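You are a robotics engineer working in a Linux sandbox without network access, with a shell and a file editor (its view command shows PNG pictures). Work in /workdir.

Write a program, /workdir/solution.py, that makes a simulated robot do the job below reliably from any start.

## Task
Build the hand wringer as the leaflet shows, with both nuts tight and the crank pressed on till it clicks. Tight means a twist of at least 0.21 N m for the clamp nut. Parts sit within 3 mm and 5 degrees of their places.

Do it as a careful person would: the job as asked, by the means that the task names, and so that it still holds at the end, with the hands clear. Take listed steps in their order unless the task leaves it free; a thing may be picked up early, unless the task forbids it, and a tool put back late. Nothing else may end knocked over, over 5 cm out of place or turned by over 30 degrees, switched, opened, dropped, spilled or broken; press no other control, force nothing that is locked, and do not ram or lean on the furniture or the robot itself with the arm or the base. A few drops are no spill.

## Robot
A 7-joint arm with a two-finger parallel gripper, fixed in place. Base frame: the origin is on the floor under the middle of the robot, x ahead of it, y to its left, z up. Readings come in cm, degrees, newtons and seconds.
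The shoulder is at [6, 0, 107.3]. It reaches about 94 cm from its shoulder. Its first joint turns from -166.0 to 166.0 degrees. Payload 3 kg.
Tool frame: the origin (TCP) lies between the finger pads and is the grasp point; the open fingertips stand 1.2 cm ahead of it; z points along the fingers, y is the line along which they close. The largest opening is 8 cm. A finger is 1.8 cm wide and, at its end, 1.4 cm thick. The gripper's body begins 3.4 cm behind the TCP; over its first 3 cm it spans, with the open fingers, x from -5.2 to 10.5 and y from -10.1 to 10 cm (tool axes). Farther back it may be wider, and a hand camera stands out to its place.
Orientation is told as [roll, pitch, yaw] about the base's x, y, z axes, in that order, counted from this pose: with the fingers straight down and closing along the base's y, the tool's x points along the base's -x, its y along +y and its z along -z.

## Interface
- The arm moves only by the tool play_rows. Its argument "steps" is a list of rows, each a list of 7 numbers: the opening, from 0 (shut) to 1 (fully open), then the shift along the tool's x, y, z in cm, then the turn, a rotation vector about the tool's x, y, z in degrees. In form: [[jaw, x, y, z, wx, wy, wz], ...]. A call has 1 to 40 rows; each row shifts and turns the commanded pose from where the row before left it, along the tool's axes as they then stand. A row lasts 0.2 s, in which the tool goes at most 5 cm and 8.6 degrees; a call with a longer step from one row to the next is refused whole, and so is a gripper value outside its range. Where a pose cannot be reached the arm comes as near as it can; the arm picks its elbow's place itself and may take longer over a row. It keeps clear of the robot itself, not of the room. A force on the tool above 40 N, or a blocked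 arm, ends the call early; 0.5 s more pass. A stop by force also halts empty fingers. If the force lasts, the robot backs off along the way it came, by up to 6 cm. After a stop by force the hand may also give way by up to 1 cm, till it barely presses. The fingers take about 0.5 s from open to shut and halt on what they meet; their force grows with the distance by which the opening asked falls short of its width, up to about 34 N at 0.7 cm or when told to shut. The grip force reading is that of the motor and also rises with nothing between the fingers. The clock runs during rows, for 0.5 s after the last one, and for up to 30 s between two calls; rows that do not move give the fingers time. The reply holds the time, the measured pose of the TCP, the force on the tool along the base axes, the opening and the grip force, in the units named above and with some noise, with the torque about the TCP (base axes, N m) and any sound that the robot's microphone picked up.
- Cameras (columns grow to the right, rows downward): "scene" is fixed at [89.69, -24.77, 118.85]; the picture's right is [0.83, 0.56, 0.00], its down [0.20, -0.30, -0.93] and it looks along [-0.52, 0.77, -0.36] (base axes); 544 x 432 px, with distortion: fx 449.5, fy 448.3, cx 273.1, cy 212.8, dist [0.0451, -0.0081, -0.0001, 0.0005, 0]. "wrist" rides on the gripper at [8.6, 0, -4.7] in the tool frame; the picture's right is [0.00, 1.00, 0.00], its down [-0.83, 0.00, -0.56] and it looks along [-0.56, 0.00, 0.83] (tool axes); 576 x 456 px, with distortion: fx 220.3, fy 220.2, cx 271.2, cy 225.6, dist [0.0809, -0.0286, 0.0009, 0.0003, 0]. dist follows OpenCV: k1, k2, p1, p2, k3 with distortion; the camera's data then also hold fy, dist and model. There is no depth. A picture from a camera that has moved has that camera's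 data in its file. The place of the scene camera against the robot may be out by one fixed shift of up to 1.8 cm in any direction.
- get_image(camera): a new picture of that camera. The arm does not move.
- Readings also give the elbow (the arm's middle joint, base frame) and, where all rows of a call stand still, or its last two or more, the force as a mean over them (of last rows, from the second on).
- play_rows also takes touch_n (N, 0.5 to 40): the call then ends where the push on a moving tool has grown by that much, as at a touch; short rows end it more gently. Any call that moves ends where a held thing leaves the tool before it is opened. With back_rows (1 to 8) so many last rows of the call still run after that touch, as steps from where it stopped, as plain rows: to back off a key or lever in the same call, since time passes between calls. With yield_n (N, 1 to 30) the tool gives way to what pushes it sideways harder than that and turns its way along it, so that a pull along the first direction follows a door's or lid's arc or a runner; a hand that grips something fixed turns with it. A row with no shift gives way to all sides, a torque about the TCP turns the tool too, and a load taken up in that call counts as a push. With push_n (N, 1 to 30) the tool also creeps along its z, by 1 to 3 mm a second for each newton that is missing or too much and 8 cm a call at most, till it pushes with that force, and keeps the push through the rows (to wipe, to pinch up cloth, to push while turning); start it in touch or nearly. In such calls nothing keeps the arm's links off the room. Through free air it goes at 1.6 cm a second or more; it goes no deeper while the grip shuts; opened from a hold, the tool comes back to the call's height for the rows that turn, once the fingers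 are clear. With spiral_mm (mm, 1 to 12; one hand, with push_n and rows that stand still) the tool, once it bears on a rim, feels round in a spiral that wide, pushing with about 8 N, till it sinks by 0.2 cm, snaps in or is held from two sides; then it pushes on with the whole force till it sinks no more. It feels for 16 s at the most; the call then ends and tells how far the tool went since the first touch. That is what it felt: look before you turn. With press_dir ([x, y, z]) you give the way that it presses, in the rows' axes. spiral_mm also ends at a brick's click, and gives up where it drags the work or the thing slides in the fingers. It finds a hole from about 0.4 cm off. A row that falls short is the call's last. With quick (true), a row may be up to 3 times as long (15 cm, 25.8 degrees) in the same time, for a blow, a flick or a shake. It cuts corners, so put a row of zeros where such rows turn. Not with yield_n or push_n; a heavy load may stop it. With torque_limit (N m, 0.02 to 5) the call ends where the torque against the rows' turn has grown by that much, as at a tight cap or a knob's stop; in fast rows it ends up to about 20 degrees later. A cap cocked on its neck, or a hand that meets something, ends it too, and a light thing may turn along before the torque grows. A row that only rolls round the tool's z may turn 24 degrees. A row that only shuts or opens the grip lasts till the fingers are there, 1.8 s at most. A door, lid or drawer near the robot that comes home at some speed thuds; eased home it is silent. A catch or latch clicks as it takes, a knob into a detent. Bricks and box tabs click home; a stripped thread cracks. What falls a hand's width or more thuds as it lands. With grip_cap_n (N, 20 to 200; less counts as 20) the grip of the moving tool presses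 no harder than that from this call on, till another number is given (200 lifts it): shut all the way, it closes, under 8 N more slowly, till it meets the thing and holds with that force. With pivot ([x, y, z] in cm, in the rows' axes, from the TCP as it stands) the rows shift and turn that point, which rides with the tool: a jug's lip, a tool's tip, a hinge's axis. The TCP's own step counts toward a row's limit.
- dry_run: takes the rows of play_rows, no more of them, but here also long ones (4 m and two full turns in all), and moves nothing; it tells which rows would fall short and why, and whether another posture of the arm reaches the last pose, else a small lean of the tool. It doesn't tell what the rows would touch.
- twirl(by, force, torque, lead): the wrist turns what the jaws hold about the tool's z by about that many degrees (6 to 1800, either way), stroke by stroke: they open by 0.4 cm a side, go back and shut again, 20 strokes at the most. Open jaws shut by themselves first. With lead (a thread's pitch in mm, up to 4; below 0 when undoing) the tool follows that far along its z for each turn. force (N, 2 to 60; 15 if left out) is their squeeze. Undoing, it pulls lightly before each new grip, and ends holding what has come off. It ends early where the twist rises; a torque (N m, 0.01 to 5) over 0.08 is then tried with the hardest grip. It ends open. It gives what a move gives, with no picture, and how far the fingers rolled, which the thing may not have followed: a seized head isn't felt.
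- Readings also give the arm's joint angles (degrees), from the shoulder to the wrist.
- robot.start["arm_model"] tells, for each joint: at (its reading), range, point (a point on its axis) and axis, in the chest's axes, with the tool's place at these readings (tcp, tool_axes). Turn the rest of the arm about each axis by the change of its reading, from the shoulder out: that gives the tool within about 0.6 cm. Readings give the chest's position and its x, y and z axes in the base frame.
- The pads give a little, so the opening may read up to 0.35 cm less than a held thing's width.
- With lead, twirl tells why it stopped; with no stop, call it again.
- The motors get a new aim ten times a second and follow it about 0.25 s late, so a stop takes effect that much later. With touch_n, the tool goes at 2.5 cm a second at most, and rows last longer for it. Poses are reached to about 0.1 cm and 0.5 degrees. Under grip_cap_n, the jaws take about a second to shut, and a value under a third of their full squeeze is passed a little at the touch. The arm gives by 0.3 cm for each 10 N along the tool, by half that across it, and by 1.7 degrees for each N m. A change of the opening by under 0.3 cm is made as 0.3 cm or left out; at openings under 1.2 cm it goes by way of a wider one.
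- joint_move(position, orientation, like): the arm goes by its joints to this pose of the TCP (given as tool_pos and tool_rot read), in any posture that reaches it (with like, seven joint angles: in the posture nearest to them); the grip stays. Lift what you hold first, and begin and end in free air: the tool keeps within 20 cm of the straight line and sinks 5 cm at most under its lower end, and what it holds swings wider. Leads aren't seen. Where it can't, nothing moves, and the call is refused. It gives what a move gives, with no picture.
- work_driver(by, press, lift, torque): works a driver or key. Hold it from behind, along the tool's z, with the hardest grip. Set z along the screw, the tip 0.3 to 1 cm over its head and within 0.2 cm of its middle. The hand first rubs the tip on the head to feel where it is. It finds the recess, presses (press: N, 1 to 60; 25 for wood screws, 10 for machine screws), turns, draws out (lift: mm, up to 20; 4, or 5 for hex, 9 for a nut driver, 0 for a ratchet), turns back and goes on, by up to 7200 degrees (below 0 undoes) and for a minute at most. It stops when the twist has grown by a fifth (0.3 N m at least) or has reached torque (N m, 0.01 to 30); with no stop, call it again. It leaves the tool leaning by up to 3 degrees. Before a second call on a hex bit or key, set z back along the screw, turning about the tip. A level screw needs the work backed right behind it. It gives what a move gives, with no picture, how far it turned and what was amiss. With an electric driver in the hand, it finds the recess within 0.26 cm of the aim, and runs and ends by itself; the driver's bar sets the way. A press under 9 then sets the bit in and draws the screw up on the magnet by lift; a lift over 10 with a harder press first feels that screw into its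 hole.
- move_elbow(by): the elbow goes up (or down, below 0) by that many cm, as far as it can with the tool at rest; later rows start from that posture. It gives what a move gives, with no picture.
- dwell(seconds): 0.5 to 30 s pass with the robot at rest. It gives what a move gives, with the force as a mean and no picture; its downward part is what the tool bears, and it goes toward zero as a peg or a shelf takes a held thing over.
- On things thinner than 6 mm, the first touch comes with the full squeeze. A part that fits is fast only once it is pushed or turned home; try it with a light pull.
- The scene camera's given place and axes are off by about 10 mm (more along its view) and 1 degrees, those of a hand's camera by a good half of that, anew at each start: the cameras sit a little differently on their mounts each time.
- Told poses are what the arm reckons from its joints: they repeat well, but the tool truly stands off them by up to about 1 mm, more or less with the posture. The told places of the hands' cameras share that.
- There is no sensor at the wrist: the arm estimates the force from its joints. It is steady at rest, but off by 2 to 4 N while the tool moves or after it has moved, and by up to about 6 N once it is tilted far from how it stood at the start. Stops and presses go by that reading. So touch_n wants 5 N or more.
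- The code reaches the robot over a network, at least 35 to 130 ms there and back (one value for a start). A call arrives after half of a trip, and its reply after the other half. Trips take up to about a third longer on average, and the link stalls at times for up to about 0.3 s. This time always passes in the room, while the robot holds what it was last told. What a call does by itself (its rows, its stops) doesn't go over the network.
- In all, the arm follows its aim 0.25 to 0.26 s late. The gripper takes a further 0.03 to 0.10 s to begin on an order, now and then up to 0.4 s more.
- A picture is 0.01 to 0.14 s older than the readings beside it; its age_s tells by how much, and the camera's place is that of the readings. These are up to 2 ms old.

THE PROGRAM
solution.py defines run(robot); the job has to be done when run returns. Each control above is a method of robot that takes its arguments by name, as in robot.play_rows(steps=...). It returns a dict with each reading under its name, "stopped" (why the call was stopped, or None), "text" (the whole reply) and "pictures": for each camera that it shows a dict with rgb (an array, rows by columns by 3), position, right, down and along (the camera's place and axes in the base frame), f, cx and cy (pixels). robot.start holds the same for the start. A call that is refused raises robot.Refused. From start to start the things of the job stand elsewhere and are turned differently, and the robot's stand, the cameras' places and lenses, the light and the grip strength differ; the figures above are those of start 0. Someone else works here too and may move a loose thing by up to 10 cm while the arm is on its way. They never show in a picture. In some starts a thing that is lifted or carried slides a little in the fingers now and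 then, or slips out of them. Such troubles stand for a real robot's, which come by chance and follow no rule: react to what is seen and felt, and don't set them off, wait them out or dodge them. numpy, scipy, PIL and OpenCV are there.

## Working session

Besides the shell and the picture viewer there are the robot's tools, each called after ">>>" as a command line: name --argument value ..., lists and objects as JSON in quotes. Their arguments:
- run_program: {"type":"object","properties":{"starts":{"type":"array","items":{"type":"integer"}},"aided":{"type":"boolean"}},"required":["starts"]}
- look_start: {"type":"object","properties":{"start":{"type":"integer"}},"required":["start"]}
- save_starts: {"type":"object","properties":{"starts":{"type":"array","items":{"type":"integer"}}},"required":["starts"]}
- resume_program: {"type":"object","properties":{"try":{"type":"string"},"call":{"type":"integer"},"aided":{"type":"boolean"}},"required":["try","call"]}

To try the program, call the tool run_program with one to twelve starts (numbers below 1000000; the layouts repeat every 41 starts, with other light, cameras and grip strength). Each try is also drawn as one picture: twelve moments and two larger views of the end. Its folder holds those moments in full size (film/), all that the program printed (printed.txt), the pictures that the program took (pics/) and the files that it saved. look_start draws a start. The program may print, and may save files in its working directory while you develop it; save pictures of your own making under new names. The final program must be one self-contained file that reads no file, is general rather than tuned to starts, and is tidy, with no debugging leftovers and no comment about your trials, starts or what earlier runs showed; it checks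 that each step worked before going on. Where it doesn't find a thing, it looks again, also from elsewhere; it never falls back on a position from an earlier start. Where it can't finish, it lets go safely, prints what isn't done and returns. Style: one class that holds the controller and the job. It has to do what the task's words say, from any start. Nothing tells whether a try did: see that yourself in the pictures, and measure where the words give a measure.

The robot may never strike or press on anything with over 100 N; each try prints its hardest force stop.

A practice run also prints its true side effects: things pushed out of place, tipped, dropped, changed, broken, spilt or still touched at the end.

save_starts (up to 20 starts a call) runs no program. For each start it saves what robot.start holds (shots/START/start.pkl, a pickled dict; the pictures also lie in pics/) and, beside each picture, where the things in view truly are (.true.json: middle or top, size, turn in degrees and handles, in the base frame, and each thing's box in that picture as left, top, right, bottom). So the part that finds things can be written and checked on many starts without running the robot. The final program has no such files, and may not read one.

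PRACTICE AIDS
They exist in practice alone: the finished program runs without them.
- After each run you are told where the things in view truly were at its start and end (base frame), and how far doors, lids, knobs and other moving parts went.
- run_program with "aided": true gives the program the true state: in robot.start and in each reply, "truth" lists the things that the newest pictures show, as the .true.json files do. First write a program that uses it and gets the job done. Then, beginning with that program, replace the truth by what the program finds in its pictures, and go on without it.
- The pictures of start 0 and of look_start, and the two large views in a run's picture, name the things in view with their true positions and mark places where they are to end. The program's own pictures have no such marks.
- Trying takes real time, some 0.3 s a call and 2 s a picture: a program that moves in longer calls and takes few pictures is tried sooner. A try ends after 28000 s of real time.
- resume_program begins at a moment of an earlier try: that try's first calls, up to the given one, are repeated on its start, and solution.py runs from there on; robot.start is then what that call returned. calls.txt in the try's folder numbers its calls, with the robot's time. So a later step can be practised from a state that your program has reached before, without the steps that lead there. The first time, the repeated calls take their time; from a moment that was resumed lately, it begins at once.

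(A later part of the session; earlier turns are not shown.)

>>> run_program --starts '[12,15,20,21,22,23]' --aided true

```text
start 12: the program ran to its end; ended at 992 s after 293 calls; force stops 0; side effects: none; picture: runs/035_start12/film.png
truly, at the start (base frame, cm): drive roller middle [48.8, 4.0, 76.7], turned 174.0 degrees; top roller middle [42.5, 5.5, 76.7], turned 174.0 degrees; bronze block middle [41.7, 48.3, 75.1], turned 134.0 degrees; pressure block middle [48.9, 30.5, 75.4], turned 107.0 degrees; pressure spring middle [38.8, -13.3, 75.2], turned -87.0 degrees; bronze block middle [71.4, -20.6, 75.1], turned -157.0 degrees; pressure block middle [53.5, -19.4, 75.4], turned 2.0 degrees; pressure spring middle [42.7, -12.4, 75.2], turned -145.0 degrees; wringer beam middle [54.4, 40.8, 74.6], turned 7.0 degrees; clamp nut middle [59.4, -8.8, 74.8], turned -73.0 degrees; clamp nut middle [47.6, -14.9, 74.8], turned 141.0 degrees; wringer crank middle [68.9, 28.6, 75.0], turned 25.0 degrees; roller rest middle [45.5, 5.2, 74.7], turned -96.0 degrees
truly, at the end (base frame, cm): drive roller middle [60.0, 9.1, 82.4], turned -180.0 degrees; top roller middle [60.0, 10.0, 86.1], turned 0.0 degrees; bronze block middle [60.0, 21.0, 80.5], turned -90.0 degrees; pressure block middle [60.0, 21.0, 88.3], turned 90.0 degrees; pressure spring middle [60.0, -0.9, 89.9], turned 75.0 degrees; bronze block middle [60.0, -1.0, 80.5], turned 90.0 degrees; pressure block middle [60.0, -1.0, 88.3], turned -90.0 degrees; pressure spring middle [59.9, 21.1, 89.9], turned -9.0 degrees; wringer beam middle [61.0, 10.0, 91.9], turned -90.0 degrees; clamp nut middle [62.1, 21.0, 93.3], turned -96.0 degrees; clamp nut middle [62.1, -1.0, 93.3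], turned 136.0 degrees; wringer crank middle [60.1, -5.7, 79.6], turned 3.0 degrees; wringer leaflet middle [88.7, 9.8, 87.3], turned -86.0 degrees
bronze block: stopped in row 8: the held thing left the tool; the commanded pose is now the measured one
The wringer is built.

start 15: the program ran to its end; ended at 1139 s after 345 calls; force stops 0; side effects: none; picture: runs/035_start15/film.png
truly, at the start (base frame, cm): drive roller middle [27.0, 45.1, 76.7], turned -144.0 degrees; top roller middle [21.3, 42.0, 76.7], turned -144.0 degrees; bronze block middle [6.4, 57.6, 75.1], turned 3.0 degrees; pressure block middle [23.6, 80.3, 75.4], turned -74.0 degrees; pressure spring middle [51.7, 20.6, 75.2], turned 53.0 degrees; bronze block middle [49.3, 37.0, 75.1], turned 141.0 degrees; pressure block middle [64.6, 39.0, 75.4], turned -31.0 degrees; pressure spring middle [52.8, 58.6, 75.2], turned -5.0 degrees; wringer beam middle [6.7, 74.8, 74.6], turned 57.0 degrees; clamp nut middle [54.7, 27.2, 74.8], turned -126.0 degrees; clamp nut middle [46.5, 30.4, 74.8], turned -90.0 degrees; wringer crank middle [30.4, 71.7, 75.0], turned 25.0 degrees
truly, at the end (base frame, cm): drive roller middle [39.5, 52.5, 82.4], turned -135.0 degrees; top roller middle [38.9, 53.1, 86.1], turned 45.0 degrees; bronze block middle [31.0, 60.8, 80.5], turned -45.0 degrees; pressure block middle [46.7, 45.3, 88.3], turned -45.0 degrees; pressure spring middle [46.6, 45.3, 89.9], turned -177.0 degrees; bronze block middle [46.6, 45.2, 80.5], turned 135.0 degrees; pressure block middle [31.1, 60.8, 88.3], turned -45.0 degrees; pressure spring middle [31.1, 60.8, 89.9], turned 140.0 degrees; wringer beam middle [39.7, 53.7, 91.9], turned -45.0 degrees; clamp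 nut middle [48.2, 46.7, 93.3], turned -121.0 degrees; clamp nut middle [32.6, 62.3, 93.3], turned -122.0 degrees; wringer crank middle [50.1, 42.0, 79.6], turned 45.0 degrees
bronze block: stopped in row 5: the held thing left the tool; the commanded pose is now the measured one
pressure block: stopped in row 12: the held thing left the tool; the commanded pose is now the measured one
The wringer is built.

start 20: the program ran to its end; ended at 1090 s after 349 calls; force stops 0; side effects: none; picture: runs/035_start20/film.png
truly, at the start (base frame, cm): drive roller middle [16.8, 43.8, 76.7], turned -135.0 degrees; top roller middle [11.7, 39.9, 76.7], turned -135.0 degrees; bronze block middle [17.3, 78.7, 75.1], turned -47.0 degrees; pressure block middle [34.5, 55.1, 75.4], turned 50.0 degrees; pressure spring middle [37.1, 58.3, 75.2], turned 47.0 degrees; bronze block middle [2.9, 40.9, 75.1], turned 37.0 degrees; pressure block middle [25.4, 65.0, 75.4], turned 115.0 degrees; pressure spring middle [51.0, 29.3, 75.2], turned -46.0 degrees; wringer beam middle [-2.5, 60.7, 74.6], turned -89.0 degrees; clamp nut middle [40.0, 36.8, 74.8], turned -1.0 degrees; clamp nut middle [47.7, 32.5, 74.8], turned 91.0 degrees; wringer crank middle [20.1, 72.1, 75.0], turned 59.0 degrees
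truly, at the end (base frame, cm): drive roller middle [25.4, 52.4, 82.4], turned -135.0 degrees; top roller middle [24.7, 53.0, 86.1], turned 45.0 degrees; bronze block middle [32.5, 45.2, 80.5], turned 135.0 degrees; pressure block middle [16.9, 60.8, 88.3], turned -45.0 degrees; pressure spring middle [17.0, 60.8, 89.9], turned -170.0 degrees; bronze block middle [16.9, 60.8, 80.5], turned -45.0 degrees; pressure block middle [32.5, 45.2, 88.3], turned -45.0 degrees; pressure spring middle [32.5, 45.2, 89.9], turned 106.0 degrees; wringer beam middle [25.4, 53.7, 91.9], turned -45.0 degrees; clamp nut middle [18.5, 62.3, 93.3], turned -11.0 degrees; clamp nut middle [34.0, 46.7, 93.3], turned 78.0 degrees; wringer crank middle [35.9, 42.0, 79.6], turned 46.0 degrees; wringer leaflet middle [46.8, 70.4, 87.3], turned -41.0 degrees
spring: stopped in row 7: the held thing left the tool; the commanded pose is now the measured one
The wringer is built.

start 21: the program ran to its end; ended at 1046 s after 286 calls; force stops 0; side effects: none; picture: runs/035_start21/film.png
truly, at the start (base frame, cm): drive roller middle [18.0, 40.9, 76.7], turned -132.0 degrees; top roller middle [13.1, 36.8, 76.7], turned -132.0 degrees; bronze block middle [5.2, 74.8, 75.1], turned -137.0 degrees; pressure block middle [39.9, 50.5, 75.4], turned -74.0 degrees; pressure spring middle [59.0, 31.2, 75.2], turned 37.0 degrees; bronze block middle [36.2, 28.4, 75.1], turned -36.0 degrees; pressure block middle [46.7, 44.2, 75.4], turned 82.0 degrees; pressure spring middle [28.5, 59.9, 75.2], turned -83.0 degrees; wringer beam middle [-4.9, 66.7, 74.6], turned -57.0 degrees; clamp nut middle [49.6, 27.1, 74.8], turned -141.0 degrees; clamp nut middle [40.8, 34.7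, 74.8], turned -56.0 degrees; wringer crank middle [14.7, 68.1, 75.0], turned 27.0 degrees
truly, at the end (base frame, cm): drive roller middle [28.9, 48.9, 82.4], turned -135.0 degrees; top roller middle [28.4, 49.5, 86.1], turned 45.0 degrees; bronze block middle [20.4, 57.3, 80.5], turned 135.0 degrees; pressure block middle [20.5, 57.3, 88.3], turned -45.0 degrees; pressure spring middle [36.1, 41.6, 89.9], turned -168.0 degrees; bronze block middle [36.0, 41.7, 80.5], turned -45.0 degrees; pressure block middle [36.1, 41.7, 88.3], turned 135.0 degrees; pressure spring middle [20.5, 57.2, 89.9], turned -76.0 degrees; wringer beam middle [29.0, 50.3, 91.9], turned -45.0 degrees; clamp nut middle [37.5, 43.2, 93.3], turned 88.0 degrees; clamp nut middle [22.0, 58.8, 93.3], turned -125.0 degrees; wringer crank middle [39.4, 38.5, 79.6], turned 45.0 degrees
The wringer is built.

start 22: the program ran to its end; ended at 1195 s after 356 calls; force stops 0; side effects: none; picture: runs/035_start22/film.png
truly, at the start (base frame, cm): drive roller middle [39.8, 29.1, 76.7], turned -154.0 degrees; top roller middle [33.6, 27.1, 76.7], turned -154.0 degrees; bronze block middle [16.7, 51.4, 75.1], turned 9.0 degrees; pressure block middle [45.6, 66.0, 75.4], turned -39.0 degrees; pressure spring middle [56.4, 14.2, 75.2], turned -96.0 degrees; bronze block middle [80.2, 18.9, 75.1], turned -107.0 degrees; pressure block middle [70.7, 22.2, 75.4], turned 154.0 degrees; pressure spring middle [64.5, 20.7, 75.2], turned 53.0 degrees; wringer beam middle [24.0, 47.8, 74.6], turned 49.0 degrees; clamp nut middle [59.4, 3.5, 74.8], turned -135.0 degrees; clamp nut middle [45.1, 10.8, 74.8], turned 34.0 degrees; wringer crank middle [38.9, 48.1, 75.0], turned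 25.0 degrees; roller rest middle [36.3, 28.4, 74.7], turned -64.0 degrees
truly, at the end (base frame, cm): drive roller middle [53.7, 31.2, 82.4], turned -135.0 degrees; top roller middle [53.0, 31.9, 86.1], turned 45.0 degrees; bronze block middle [45.2, 39.6, 80.5], turned 135.0 degrees; pressure block middle [60.8, 24.1, 88.3], turned 135.0 degrees; pressure spring middle [60.7, 24.1, 89.9], turned 82.0 degrees; bronze block middle [60.8, 24.0, 80.5], turned -45.0 degrees; pressure block middle [45.2, 39.6, 88.3], turned 135.0 degrees; pressure spring middle [45.2, 39.7, 89.9], turned 45.0 degrees; wringer beam middle [53.8, 32.6, 91.9], turned -45.0 degrees; clamp nut middle [62.3, 25.5, 93.3], turned -150.0 degrees; clamp nut middle [46.7, 41.1, 93.3], turned 44.0 degrees; wringer crank middle [64.2, 20.8, 79.6], turned 46.0 degrees; wringer leaflet middle [75.0, 49.1, 87.3], turned -52.0 degrees
spring: stopped in row 16: the held thing left the tool; the commanded pose is now the measured one
The wringer is built.

start 23: the program ran to its end; ended at 1261 s after 431 calls; force stops 1, the hardest at 40 N; side effects: none; picture: runs/035_start23/film.png
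truly, at the start (base frame, cm): drive roller middle [37.7, 30.4, 76.7], turned -130.0 degrees; top roller middle [32.9, 26.1, 76.7], turned -130.0 degrees; bronze block middle [44.3, 55.2, 75.1], turned -35.0 degrees; pressure block middle [28.9, 75.4, 75.4], turned -81.0 degrees; pressure spring middle [61.2, 40.5, 75.2], turned 112.0 degrees; bronze block middle [45.1, 12.5, 75.1], turned -117.0 degrees; pressure block middle [55.0, 40.6, 75.4], turned 20.0 degrees; pressure spring middle [50.5, 14.5, 75.2], turned -3.0 degrees; wringer beam middle [12.5, 50.5, 74.6], turned 126.0 degrees; clamp nut middle [60.8, 15.1, 74.8], turned -14.0 degrees; clamp nut middle [61.0, 27.1, 74.8], turned -88.0 degrees; wringer crank middle [34.6, 56.0, 75.0], turned 65.0 degrees
truly, at the end (base frame, cm): drive roller middle [46.6, 38.3, 82.4], turned -135.0 degrees; top roller middle [45.9, 39.0, 86.1], turned 45.0 degrees; bronze block middle [38.1, 46.7, 80.5], turned -45.0 degrees; pressure block middle [53.7, 31.2, 88.3], turned -45.0 degrees; pressure spring middle [38.1, 46.7, 90.0], turned -46.0 degrees; bronze block middle [53.7, 31.1, 80.5], turned 135.0 degrees; pressure block middle [38.1, 46.7, 88.4], turned 135.0 degrees; pressure spring middle [53.7, 31.1, 89.9], turned 166.0 degrees; wringer beam middle [46.7, 39.6, 91.9], turned -45.0 degrees; clamp nut middle [55.2, 32.6, 93.3], turned -133.0 degrees; clamp nut middle [39.6, 48.2, 93.3], turned -31.0 degrees; wringer crank middle [57.2, 27.9, 79.6], turned 45.0 degrees; wringer leaflet middle [64.7, 56.9, 87.3], turned -45.0 degrees
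pressure block: stopped in row 6: the held thing left the tool; the commanded pose is now the measured one
pressure block: the part is not where it lay
pressure block: stopped in row 9: the held thing left the tool; the commanded pose is now the measured one
pressure block: the grip missed
The wringer is built.
```

```bash
cd /workdir; grep -v ' ok ' kin.out | head; grep '!' kin.out | head; wc -l kin.out; grep -n '^  #' runs/035_start23/log.txt | head -30; wc -l src/*.py
```

```text
41 kin.out
17:  #45 play_rows {'steps': 3} t 114.1 p [38.52, 46.83, 91.55] [0.0, 28.0, 45.2] F [-2.3, -0.7, -0.9] M [0.16, -0.12, 0.05] w 2.73 0.1 q [75, 33, -25, 96, 16, 83, -1] heard: thud thud
54:  #122 play_rows {'steps': 18} t 292.0 p [23.31, 52.91, 91.68] [0.1, 0.1, 45.0] F [-2.0, -1.0, 1.3] M [0.16, -0.23, -0.16] w 0.0 26.7 q [84, 14, -12, 125, 5, 41, 24] heard: thud stopped in row 6: the held thing left the tool; the commanded pose is now the measured one thud
73:  #168 play_rows {'steps': 26} t 411.4 p [24.28, 54.02, 82.69] [9.0, 6.3, 99.9] F [-2.0, 1.5, 0.8] M [0.12, -0.29, -0.14] w 0.0 27.8 q [72, 29, -2, 114, 8, 46, -35] stopped in row 9: the held thing left the tool; the commanded pose is now the measured one 
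90:  #213 play_rows {'steps': 3} t 511.5 p [23.66, 53.02, 75.66] [0.1, 0.2, 134.5] F [-3.2, -0.1, 1.3] M [-0.03, -0.33, -0.06] w 2.96 36.8 q [80, 35, -7, 122, 10, 23, -70] stopped in row 1: the force on the tool passed its limit at 40 N (the readings are from after the stop); the commanded pose is now the measured one 
143:  #349 twirl {'by': 360, 'force': 15, 'torque': 0.33, 'lead': 1.0} t 779.9 p [55.21, 32.59, 94.86] [0.1, -0.1, 44.9] F [-2.8, 1.0, 0.8] M [0.11, -0.54, -0.16] w 4.49 0.1 q [22, 16, 12, 117, -4, 47, -8] fingers rolled: 360.0 strokes: 4 
144:  #351 twirl {'by': 1080, 'force': 15, 'torque': 0.33, 'lead': 1.0} t 844.2 p [55.22, 32.62, 93.88] [-0.4, -0.3, -65.4] F [-1.8, 1.0, 0.4] M [0.08, -0.39, 0.06] w 4.52 0.1 q [32, 17, 1, 117, -1, 47, 100] fingers rolled: 1010.0 strokes: 7 
145:  #353 twirl {'by': 1080, 'force': 15, 'torque': 0.33, 'lead': 1.0} t 918.2 p [55.22, 32.61, 93.9] [0.3, -0.4, -58.0] F [-2.8, -1.5, 1.4] M [0.25, -0.54, 0.2] w 4.47 0.1 q [31, 16, 3, 118, -2, 46, 93] fingers rolled: 907.0 strokes: 7 
146:  #355 twirl {'by': 360, 'force': 15, 'torque': 0.33, 'lead': 1.0} t 954.6 p [55.22, 32.63, 94.12] [0.0, 0.1, 100.4] F [-2.9, -0.1, -0.1] M [0.0, -0.32, -0.13] w 4.47 0.2 q [11, 18, 23, 117, -10, 47, -60] fingers rolled: 202.0 strokes: 4 stopped: the twist at the wrist rose to the torque asked for 
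147:  #357 twirl {'by': 120, 'force': 15, 'torque': 0.33, 'lead': 1.0} t 967.1 p [55.23, 32.63, 94.13] [0.0, 0.1, 90.7] F [-3.1, -0.2, 0.9] M [0.02, -0.57, 0.03] w 4.47 0.0 q [12, 18, 22, 117, -9, 47, -51] fingers rolled: 1.0 strokes: 2 stopped: the twist at the wrist rose to the torque asked for 
156:  #376 twirl {'by': 360, 'force': 15, 'torque': 0.33, 'lead': 1.0} t 1027.7 p [39.66, 48.13, 94.49] [-0.7, 0.0, 74.7] F [-2.1, -0.5, 2.3] M [0.21, -0.17, 0.0] w 4.55 0.0 q [14, 21, 43, 118, -20, 48, -6] fingers rolled: 360.0 strokes: 4 
157:  #378 twirl {'by': 1080, 'force': 15, 'torque': 0.33, 'lead': 1.0} t 1091.4 p [39.68, 48.15, 93.87] [0.7, 0.0, -35.3] F [-2.2, -1.7, 0.5] M [0.31, -0.3, -0.06] w 4.55 0.2 q [40, 16, 15, 119, -6, 45, 94] fingers rolled: 1010.0 strokes: 7 
158:  #380 twirl {'by': 1080, 'force': 15, 'torque': 0.33, 'lead': 1.0} t 1160.4 p [39.66, 48.14, 93.97] [0.0, 0.6, 105.8] F [-3.3, -0.2, 1.5] M [-0.05, -0.25, -0.13] w 4.58 0.1 q [25, 19, 31, 118, -14, 48, -41] fingers rolled: 784.0 strokes: 7 stopped: the twist at the wrist rose to the torque asked for 
159:  #382 twirl {'by': 120, 'force': 15, 'torque': 0.33, 'lead': 1.0} t 1172.7 p [39.66, 48.19, 94.14] [0.0, 0.1, 103.4] F [-4.3, 0.3, 0.3] M [0.19, -0.56, -0.05] w 4.47 0.0 q [25, 18, 31, 118, -13, 47, -39] fingers rolled: 1.0 strokes: 2 stopped: the twist at the wrist rose to the torque asked for 
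175:  #423 play_rows {'steps': 15, 'touch_n': 6} t 1239.4 p [62.24, 30.54, 82.99] [0.2, -0.2, 134.8] F [1.3, -2.4, -0.1] M [0.29, -0.19, 0.03] w 1.94 36.8 q [62, 42, -36, 105, 34, 45, -127] heard: snap snap
    21 src/dev.py
    21 src/e_1.py
    31 src/e_10.py
    19 src/e_11.py
    14 src/e_12.py
    17 src/e_13.py
    24 src/e_2.py
    50 src/e_3.py
     7 src/e_4.py
    30 src/e_5.py
    22 src/e_6.py
    36 src/e_7.py
    14 src/e_8.py
    21 src/e_9.py
    23 src/e_drop.py
    75 src/e_job.py
     8 src/e_survey.py
   201 src/p0_geometry.py
   166 src/p1_models.py
   226 src/p2_pictures.py
   246 src/p3_arm.py
   353 src/p4_seeing.py
   192 src/p5_grasps.py
   306 src/p6_job.py
    11 src/x_lib.py
     9 src/x_s3.py
    13 src/x_truth.py
  2156 total
```

```bash
cd /workdir; cat src/p0*.py src/p1*.py
```

```text
"""Builds the hand wringer of the leaflet. Lengths are in cm, angles in degrees."""
from collections import namedtuple
from contextlib import suppress
from copy import copy
from functools import lru_cache, partial
from itertools import chain, cycle, islice, product
from types import SimpleNamespace

import cv2
import numpy as np
from scipy.spatial import cKDTree
from scipy.spatial.transform import Rotation


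# ---------------------------------------------------------------- poses and solids

def pose(point=(0, 0, 0), axes=None):
    T = np.eye(4)
    T[:3, 3] = point
    if axes is not None:
        T[:3, :3] = axes
    return T


def turn(vector):
    return cv2.Rodrigues(np.radians(np.asarray(vector, float)))[0]


def turn_of(axes):
    return np.degrees(cv2.Rodrigues(axes[:3, :3])[0][:, 0])


def shift(x=0, y=0, z=0):
    return pose((x, y, z))


def spin(x=0, y=0, z=0):
    return pose(axes=turn((x, y, z)))


def nudge(six):
    return pose(six[:3], turn(six[3:]))


def inverse(T):
    return pose(-T[:3, :3].T @ T[:3, 3], T[:3, :3].T)


def apply(T, points):
    return np.asarray(points, float) @ T[:3, :3].T + T[:3, 3]


def apply_all(poses, points):
    poses = np.asarray(poses)
    return points @ poses[:, :3, :3].transpose(0, 2, 1) + poses[:, None, :3, 3]


def apart(A, B):
    """Distance and angle between two poses."""
    return np.linalg.norm(A[:3, 3] - B[:3, 3]), np.linalg.norm(turn_of(inverse(A) @ B))


def blend(A, B, share):
    axes = A[:3, :3] @ turn(share * turn_of(inverse(A) @ B))
    return pose(A[:3, 3] + share * (B[:3, 3] - A[:3, 3]), axes)


def straight(A, B):
    """Poses close together on the straight way from A to B."""
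    distance, angle = apart(A, B)
    return [blend(A, B, share) for share in np.linspace(0, 1, 2 + int(max(distance / 2, angle / 7)))]


def lean(T):
    """How far the pose's z stands from the vertical, either way up."""
    return np.degrees(np.arccos(min(1, abs(T[2, 2]))))


def unit(v):
    return v / (np.linalg.norm(v, axis=-1, keepdims=True) + 1e-12)


def cross(a, b):
    return np.array([a[1] * b[2] - a[2] * b[1], a[2] * b[0] - a[0] * b[2], a[0] * b[1] - a[1] * b[0]])


def bearing(v):
    return np.degrees(np.arctan2(v[1], v[0]))


def wrap(angle, low=-180):
    return (angle - low) % 360 + low


def foremost(candidates, count=1):
    return sorted(candidates, key=lambda candidate: -candidate.rating)[:count]


Solid = namedtuple("Solid", "round pose half paint")


def box(x, y, z, paint):
    spans = np.array([x, y, z], float)
    return Solid(False, pose(spans.mean(1)), np.abs(spans[:, 1] - spans[:, 0]) / 2, paint)


def rod(a, b, radius, paint):
    a, b = np.array(a, float), np.array(b, float)
    z = unit(b - a)
    x = unit(np.cross((0, 1, 0) if abs(z[1]) < 0.9 else (1, 0, 0), z))
    half = np.array([radius, radius, np.linalg.norm(b - a) / 2])
    return Solid(True, pose((a + b) / 2, np.c_[x, np.cross(z, x), z]), half, paint)


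def placed(T, solids):
    return [Solid(s.round, T @ s.pose, s.half, s.paint) for s in solids]


def skin(solids, gap):
    """Points about `gap` apart on the surfaces of the solids."""
    clouds = []
    for s in solids:
        ticks = [np.linspace(-h, h, int(np.ceil(2 * h / gap)) + 1) for h in s.half]
        if s.round:
            a = np.linspace(0, 2 * np.pi, max(8, int(6.3 * s.half[0] / gap)), endpoint=False)
            rings = [(s.half[0], z) for z in ticks[2]]
            rings += [(s.half[0] / 2, z) for z in ticks[2][[0, -1]]]
            points = np.vstack([np.c_[r * np.cos(a), r * np.sin(a), z + 0 * a] for r, z in rings])
        else:
            points = np.stack(np.meshgrid(*ticks), -1).reshape(-1, 3)
            points = points[(np.abs(points) > s.half - 1e-6).any(1)]
        clouds.append(apply(s.pose, points))
    return np.vstack(clouds)


def depth_outside(solid, points):
    """Signed distance of each point from the solid."""
    p = np.abs((points - solid.pose[:3, 3]) @ solid.pose[:3, :3])
    if solid.round:
        d = np.c_[np.hypot(p[:, 0], p[:, 1]), p[:, 2]] - solid.half[1:]
    else:
        d = p - solid.half
    return np.linalg.norm(np.maximum(d, 0), axis=1) + np.minimum(d.max(1), 0)


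def lowest(solid):
    """The height of the solid's lowest point."""
    up = np.abs(solid.pose[2, :3]) * solid.half
    return solid.pose[2, 3] - (np.hypot(up[0], up[1]) + up[2] if solid.round else up.sum())


def cast(solids, eye, rays):
    """For each ray the index of the first solid that it meets (-1: none), and the distance."""
    reach, first = np.full(len(rays), np.inf), np.full(len(rays), -1)
    for i, s in enumerate(solids):
        p = (eye - s.pose[:3, 3]) @ s.pose[:3, :3]
        d = rays @ s.pose[:3, :3]
        d[np.abs(d) < 1e-9] = 1e-9
        a, b = (-s.half - p) / d, (s.half - p) / d
        enter, leave = np.minimum(a, b).max(1), np.maximum(a, b).min(1)
        if s.round:
            aa, bb = (d[:, :2] ** 2).sum(1), d[:, :2] @ p[:2]
            root = np.sqrt(np.maximum(bb * bb - aa * (p[:2] @ p[:2] - s.half[0] ** 2), 0))
            enter, leave = np.maximum(enter, (-bb - root) / aa), np.minimum(leave, (root - bb) / aa)
        hit = (enter < leave) & (enter > 0) & (enter < reach)
        reach[hit], first[hit] = enter[hit], i
    return first, reach


def outline(solid, eye, gap):
    """Points and tangents of the outline that the solid shows to the eye."""
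    e, h = (eye - solid.pose[:3, 3]) @ solid.pose[:3, :3], solid.half
    points, tangents, lines = [np.zeros((0, 3))], [np.zeros((0, 3))], []
    if solid.round:
        r, away = h[0], np.hypot(e[0], e[1])
        if away > r:
            for a in np.arctan2(e[1], e[0]) + np.array([1, -1]) * np.arccos(r / away):
                lines.append((np.array([r * np.cos(a), r * np.sin(a), 0]), 2))
        a = np.linspace(0, 2 * np.pi, max(8, int(6.3 * r / gap)), endpoint=False)
        c, s = np.cos(a), np.sin(a)
        for end in (1, -1):
            rim = (c * e[0] + s * e[1] > r) != (end * e[2] > h[2])
            points.append(np.c_[r * c, r * s, end * h[2] + 0 * a][rim])
            tangents.append(np.c_[-s, c, 0 * a][rim])
    else:
        bevel = 0 if solid.paint == "pad" else min(0.08, h.min())
        for k, u, v in product(range(3), (1, -1), (1, -1)):
            i, j = (k + 1) % 3, (k + 2) % 3
            if (u * e[i] > h[i]) != (v * e[j] > h[j]):
                middle, out = np.zeros(3), np.zeros(3)
                middle[[i, j]] = u * (h[i] - bevel), v * (h[j] - bevel)
                out[[i, j]] = middle[j] - e[j], e[i] - middle[i]
                lines.append((middle + bevel * unit(out) * np.sign(out[i] * u + out[j] * v), k))
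    for middle, k in lines:
        n = max(1, int(2 * h[k] / gap))
        along = np.eye(3)[k]
        points.append(middle + np.outer((np.arange(n) * 2 + 1) / n - 1, along * h[k]))
        tangents.append(np.tile(along, (n, 1)))
    return apply(solid.pose, np.vstack(points)), np.vstack(tangents) @ solid.pose[:3, :3].T



# ---------------------------------------------------------------- the kit and the robot
# The frame's axes: x along the rollers toward the crank, y toward the studs, z up from the table.

TABLE = 74.0
CHEEK, POST_TOP, SLOT_FOOT = 11.0, 17.2, 5.35
STUD_Y, STUD_TOP = 2.1, 19.8
DRIVE_Z, STUB_END = 8.37, 14.0
PITCH, TIGHT = 1.0, 0.33
SIDES = (1, -1)


def block(half, flange_top, paint):
    flanges = [box((0.56 * k, 0.92 * k), (-1.5, 1.5), (0.3 - half, flange_top), paint) for k in SIDES]
    return [box((-0.57, 0.57), (-0.75, 0.75), (-half, half), paint), *flanges]


def roller(paint):
    steps = ((9.8, 1.9, paint), (10.3, 1.0, "steel"), (12.2, 0.75, "steel"))
    return [rod((-x, 0, 0), (x, 0, 0), r, p) for x, r, p in steps]


def cheek(side):
    return placed(shift(x=side * CHEEK), [
        box((-0.49, 0.49), (-3.39, -0.87), (1, POST_TOP), "green"),
        box((-0.49, 0.49), (0.87, 3.39), (1, POST_TOP), "green"),
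        box((-0.49, 0.49), (-3.2, 3.2), (1, SLOT_FOOT), "green"),
        rod((0, STUD_Y, POST_TOP), (0, STUD_Y, STUD_TOP), 0.3, "steel")])


SHAPES = {
    "frame": [box((-13, 13), (-5.5, 5.5), (0, 1), "green"), *cheek(1), *cheek(-1),
              box((-6.2, 6.2), (-4.7, -3), (1, 1.02), "lettering"),
              *placed(shift(z=3) @ spin(x=28), [box((-10.5, 10.5), (-3.7, 3.7), (-0.1, 0.1), "tray")])],
    "leaflet": [*placed(spin(x=54), [box((-21, 21), (0, 32.8), (-0.2, 0), "paper")]),
                box((-20, 20), (12, 19), (0, 15), "stand")],
    "rest": [box((-8.3, 8.3), (-0.7, 0.7), (0, 0.8), "rest"),
             *[box((6.6 * k, 8.3 * k), (-5.9, 5.9), (0, 0.8), "rest") for k in SIDES],
             *[box((6.6 * k, 8.3 * k), (y - 0.6, y + 0.6), (0.8, 1.4), "rest")
               for k in SIDES for y in (-5.2, -1.3, 1.3, 5.2)]],
    "bronze block": block(1.1, 0.8, "bronze"),
    "drive roller": roller("cream") + [rod((12, 0, 0), (STUB_END, 0, 0), 0.58, "steel")],
    "top roller": roller("blue"),
    "pressure block": block(0.9, 0.9, "red") + [rod((0, 0, 0), (0, 0, z), r, "red")
                                                for z, r in ((1.72, 0.45), (1.9, 0.3))],
    "spring": [rod((0, 0, -0.97), (0, 0, 0.97), 0.73, "wire"), rod((0, 0, -1.2), (0, 0, 1.2), 0.02, "axis")],
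    "beam": [box((-12.5, 12.5), (-2.3, 2.3), (-0.6, 0.6), "wood")],
    "nut": [rod((0, 0, -0.3), (0, 0, 0.8), 1.44, "black"), rod((0, 0, -0.8), (0, 0, -0.3), 0.9, "black")],
    "crank": [rod((2.55, 5.6, 0), (6.4, 5.6, 0), 1.0, "red"), rod((2.28, 5.6, 0), (6.68, 5.6, 0), 0.7, "red"),
              box((1.7, 2.22), (0, 6.3), (-0.7, 0.7), "green"), rod((0, 0, 0), (2.2, 0, 0), 1.0, "green")],
}
SKINS = {name: skin(solids, 1.0 if name == "leaflet" else 0.5) for name, solids in SHAPES.items()}
SIZES = {name: np.linalg.norm(points[:, :2], axis=1).max() for name, points in SKINS.items()}

# A pinch: a point of the part, the part's axis along which the jaws shut, the width there, and how far
# the TCP stays behind that point.
Pinch = namedtuple("Pinch", "point axis width back")
Kind = namedtuple("Kind", [
    "count",
    "pinches",
    "twins",    # the turns that leave it looking the same
    "seat",     # where it belongs, in the frame's axes
    "lean",     # how far the hand may lean when it puts it there
    "mouth",    # how far short of its seat it can first catch on a rim
    "entered",  # how far short of its seat it counts as being in
    "sure",     # the share of its outline that has to fit from afar
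    "close",    # the same from close by
    "alike",    # the share of its paint that has to show
    "slid"])    # the least slide in the fingers that a picture can tell

SAME, HALF_TURN = [np.eye(4)], [np.eye(4), spin(z=180)]
ROUND = [spin(z=angle) for angle in range(0, 360, 15)]
ROLLED = [spin(x=angle) for angle in (0, 11, -11)]
MIDDLE = (0, 0, 0)
BLOCK_PINCHES = [Pinch(MIDDLE, 0, 1.9, 0.8), Pinch(MIDDLE, 1, 3.0, 0.6)]
ROLLER_PINCHES = [Pinch((k * x, 0, 0), 1, 3.8, 0) for x in (1.8, 3.2, 4.6) for k in SIDES]
BEAM_PINCHES = [Pinch((x, 0, 0), 1, 4.6, 0.7) for x in (0, -3, 3, -5, 5, -7.5, 7.5)]
CRANK_PINCHES = [Pinch((5.1, 5.6, 0), 1, 2.0, 0), Pinch((1.93, 2.9, 0), 0, 0.5, 0.3),
                 Pinch((1.1, 0, 0), 0, 2.2, 0.3), Pinch((0.7, 0, 0), 1, 2.0, 0.3)]
KINDS = {
    "bronze block": Kind(2, BLOCK_PINCHES + [Pinch(MIDDLE, 2, 2.2, 0.6)], HALF_TURN + [spin(x=180), spin(y=180)],
                         (CHEEK, 0, 6.5), 52, 11.8, 10.8, 0.4, 0.65, 0.6, 0.3),
    "drive roller": Kind(1, ROLLER_PINCHES, ROLLED, (0, 0, DRIVE_Z), 22, 9.3, 0.3, 0.42, 0.3, 0.3, 0.2),
    "top roller": Kind(1, ROLLER_PINCHES, ROLLED + [spin(z=180) @ way for way in ROLLED],
                       (0, 0, 12.12), 22, 5.6, 0.3, 0.6, 0.6, 0.6, 0.2),
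    "pressure block": Kind(2, BLOCK_PINCHES, HALF_TURN, (CHEEK, 0, 13.8), 52, 4.3, 3.3, 0.45, 0.68, 0.6, 0.3),
    "spring": Kind(2, [Pinch(MIDDLE, 0, 1.5, 0.8)], ROUND + [spin(x=180) @ way for way in ROUND],
                   (CHEEK, 0, 15.9), 52, 1.0, 0.75, 0.38, 0.35, 0.4, 0.7),
    "beam": Kind(1, BEAM_PINCHES, SAME + [spin(y=180)], (0, 1.02, 17.9), 22, 2.5, 0.3, 0.62, 0.5, 0.5, 0.2),
    "nut": Kind(2, [Pinch(MIDDLE, 0, 3.0, 0.7), Pinch(MIDDLE, 2, 1.6, 0.6)], ROUND,
                (CHEEK, STUD_Y, 19.3), 3, 1.3, 0.9, 0.48, 0.42, 0.6, 0.3),
    "crank": Kind(1, CRANK_PINCHES, SAME, (12.3, 0, DRIVE_Z), 60, 1.7, 1.2, 0.62, 0.6, 0.6, 0.15),
}


def resting(name, *turns):
    """The ways in which the part can lie on the table, the most upright first."""
    ways = [spin(*way) for way in (MIDDLE, *turns)]
    return [shift(z=-min(map(lowest, placed(way, SHAPES[name])))) @ way for way in ways]


ASLANT, ON_END, ON_FACE, OVER = (0, 39, 0), (90, 0, 0), (0, 90, 0), (180, 0, 0)
RESTING = {
    "top roller": [shift(z=2.7)] + resting("top roller"),
    "drive roller": [shift(z=2.7)] + resting("drive roller"),
    "beam": resting("beam", ON_END),
    "crank": resting("crank", OVER),
    "bronze block": resting("bronze block", ASLANT, ON_END, ON_FACE),
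    "pressure block": resting("pressure block", ASLANT, ON_END, ON_FACE, (140, 0, 0)),
    "nut": resting("nut", (43, 0, 0), ON_END, OVER),
    "spring": resting("spring", ON_END),
}
BEAM_HOLES = [(side * CHEEK, 1.09, 0.55) for side in SIDES]
STEPS = [(name, side) for name, kind in KINDS.items() for side in SIDES[:kind.count]]

# Views for the hand camera: the point looked at, the heading from the frame's y, the dip and the distance.
SURVEY = [((-3, 0, 6), -65, 62, 32), ((-32, -2, 0), -15, 75, 40), ((0, 6, 4), 0, 85, 33),
          ((22, -4, 0), 10, 75, 38), ((3, 0, 6), 75, 62, 32)]
WIDER_SURVEY = [((x, y, 0), heading, 75, 36) for x, y, heading in (
    (0, -18, 20), (28, -14, 60), (36, 8, 40), (18, 10, 70), (-18, 10, -60), (-38, 8, -30), (-30, -16, -50))]

DOWN = np.diag([-1.0, 1.0, -1.0])
CAMERA = pose((8.59, 0, -4.7), turn((0, -34.18, 0)) @ turn((0, 0, 90)))
PALM = [box((-1.9, 1.9), (-10.1, 10.0), (-6.4, -3.4), "hand"),
        box((-2.4, 2.4), (-10.2, 10.1), (-10.4, -6.4), "hand"),
        box((-5.2, -2), (-2.1, 2.1), (-8.2, -4.4), "hand"),
        *placed(CAMERA, [box((-1.3, 1.3), (-1.25, 1.25), (-3.1, -0.7), "hand")]),
        rod((9, 0, -6.9), (2.5, 0, -10), 0.65, "hand"),
        box((-3.2, 3.2), (-9.2, 0), (-14.5, -10.4), "hand"),
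        box((-1.2, 1.2), (0, 10.8), (-12.5, -8), "hand"),
        rod((0, 0, -8), (0, 0, -10), 3.3, "hand"),
        rod((0, 0, -10), (0, 0, -26), 4.5, "hand")]
FOREARM = [rod((0, 2, 0), (0, 12.6, 0), 5.5, "arm"), rod((0, 0, -26), (0, 0, -17), 5.6, "arm"),
           rod((0, 8, -19), (0, 9.5, -3), 3.8, "arm")]
WRIST = [rod((0, -4.7, 0), (0, 5, 0), 5.0, "arm"), box((-8.8, 0), (-4.7, 4.6), (-4.8, 4.8), "arm")]
HOVER, OPEN_AIR = (0, 0, 6), 40
ELBOWS = (0, 30, -30, 60, -60, 85, -85)
SEARCH = [0.14 * np.array([0.866 * i, j + i / 2]) for i, j in product(range(-3, 4), repeat=2) if abs(i + j) < 4]
MARGINS = {"pad": 0.1, "finger": 0.1, "hand": 0.25, "arm": 0.9}


@lru_cache
def fingers(width):
    solids = []
    for k in SIDES:
        solids += placed(shift(y=k * width / 2), [
            box((-0.88, 0.88), (0, 0.85 * k), (-0.45, 1.15), "pad"),
            box((-0.88, 0.88), (0.85 * k, 1.42 * k), (-0.45, 1.15), "finger"),
            *placed(shift(0, 1.42 * k, -0.45) @ spin(x=26 * k), [box((-1, 1), (-0.9 * k, 0), (-2.7, 0), "finger")]),
            box((-1.05, 1.05), (1.2 * k, 2.65 * k), (-3.4, -2.8), "finger")])
    return solids


@lru_cache(8)
def cloud_of(places):
    """A search tree of the points on the things with these names and flattened poses."""
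    return cKDTree(np.vstack([np.zeros((1, 3))] + [apply(np.reshape(T, (4, 4)), SKINS[name]) for name, T in places]))


def thing(name, T, seen=True):
    return SimpleNamespace(name=name, pose=T, loose=name in KINDS, seen=seen, inspected=False, moves=0)


def shape_of(item):
    return placed(item.pose, SHAPES[item.name])
```

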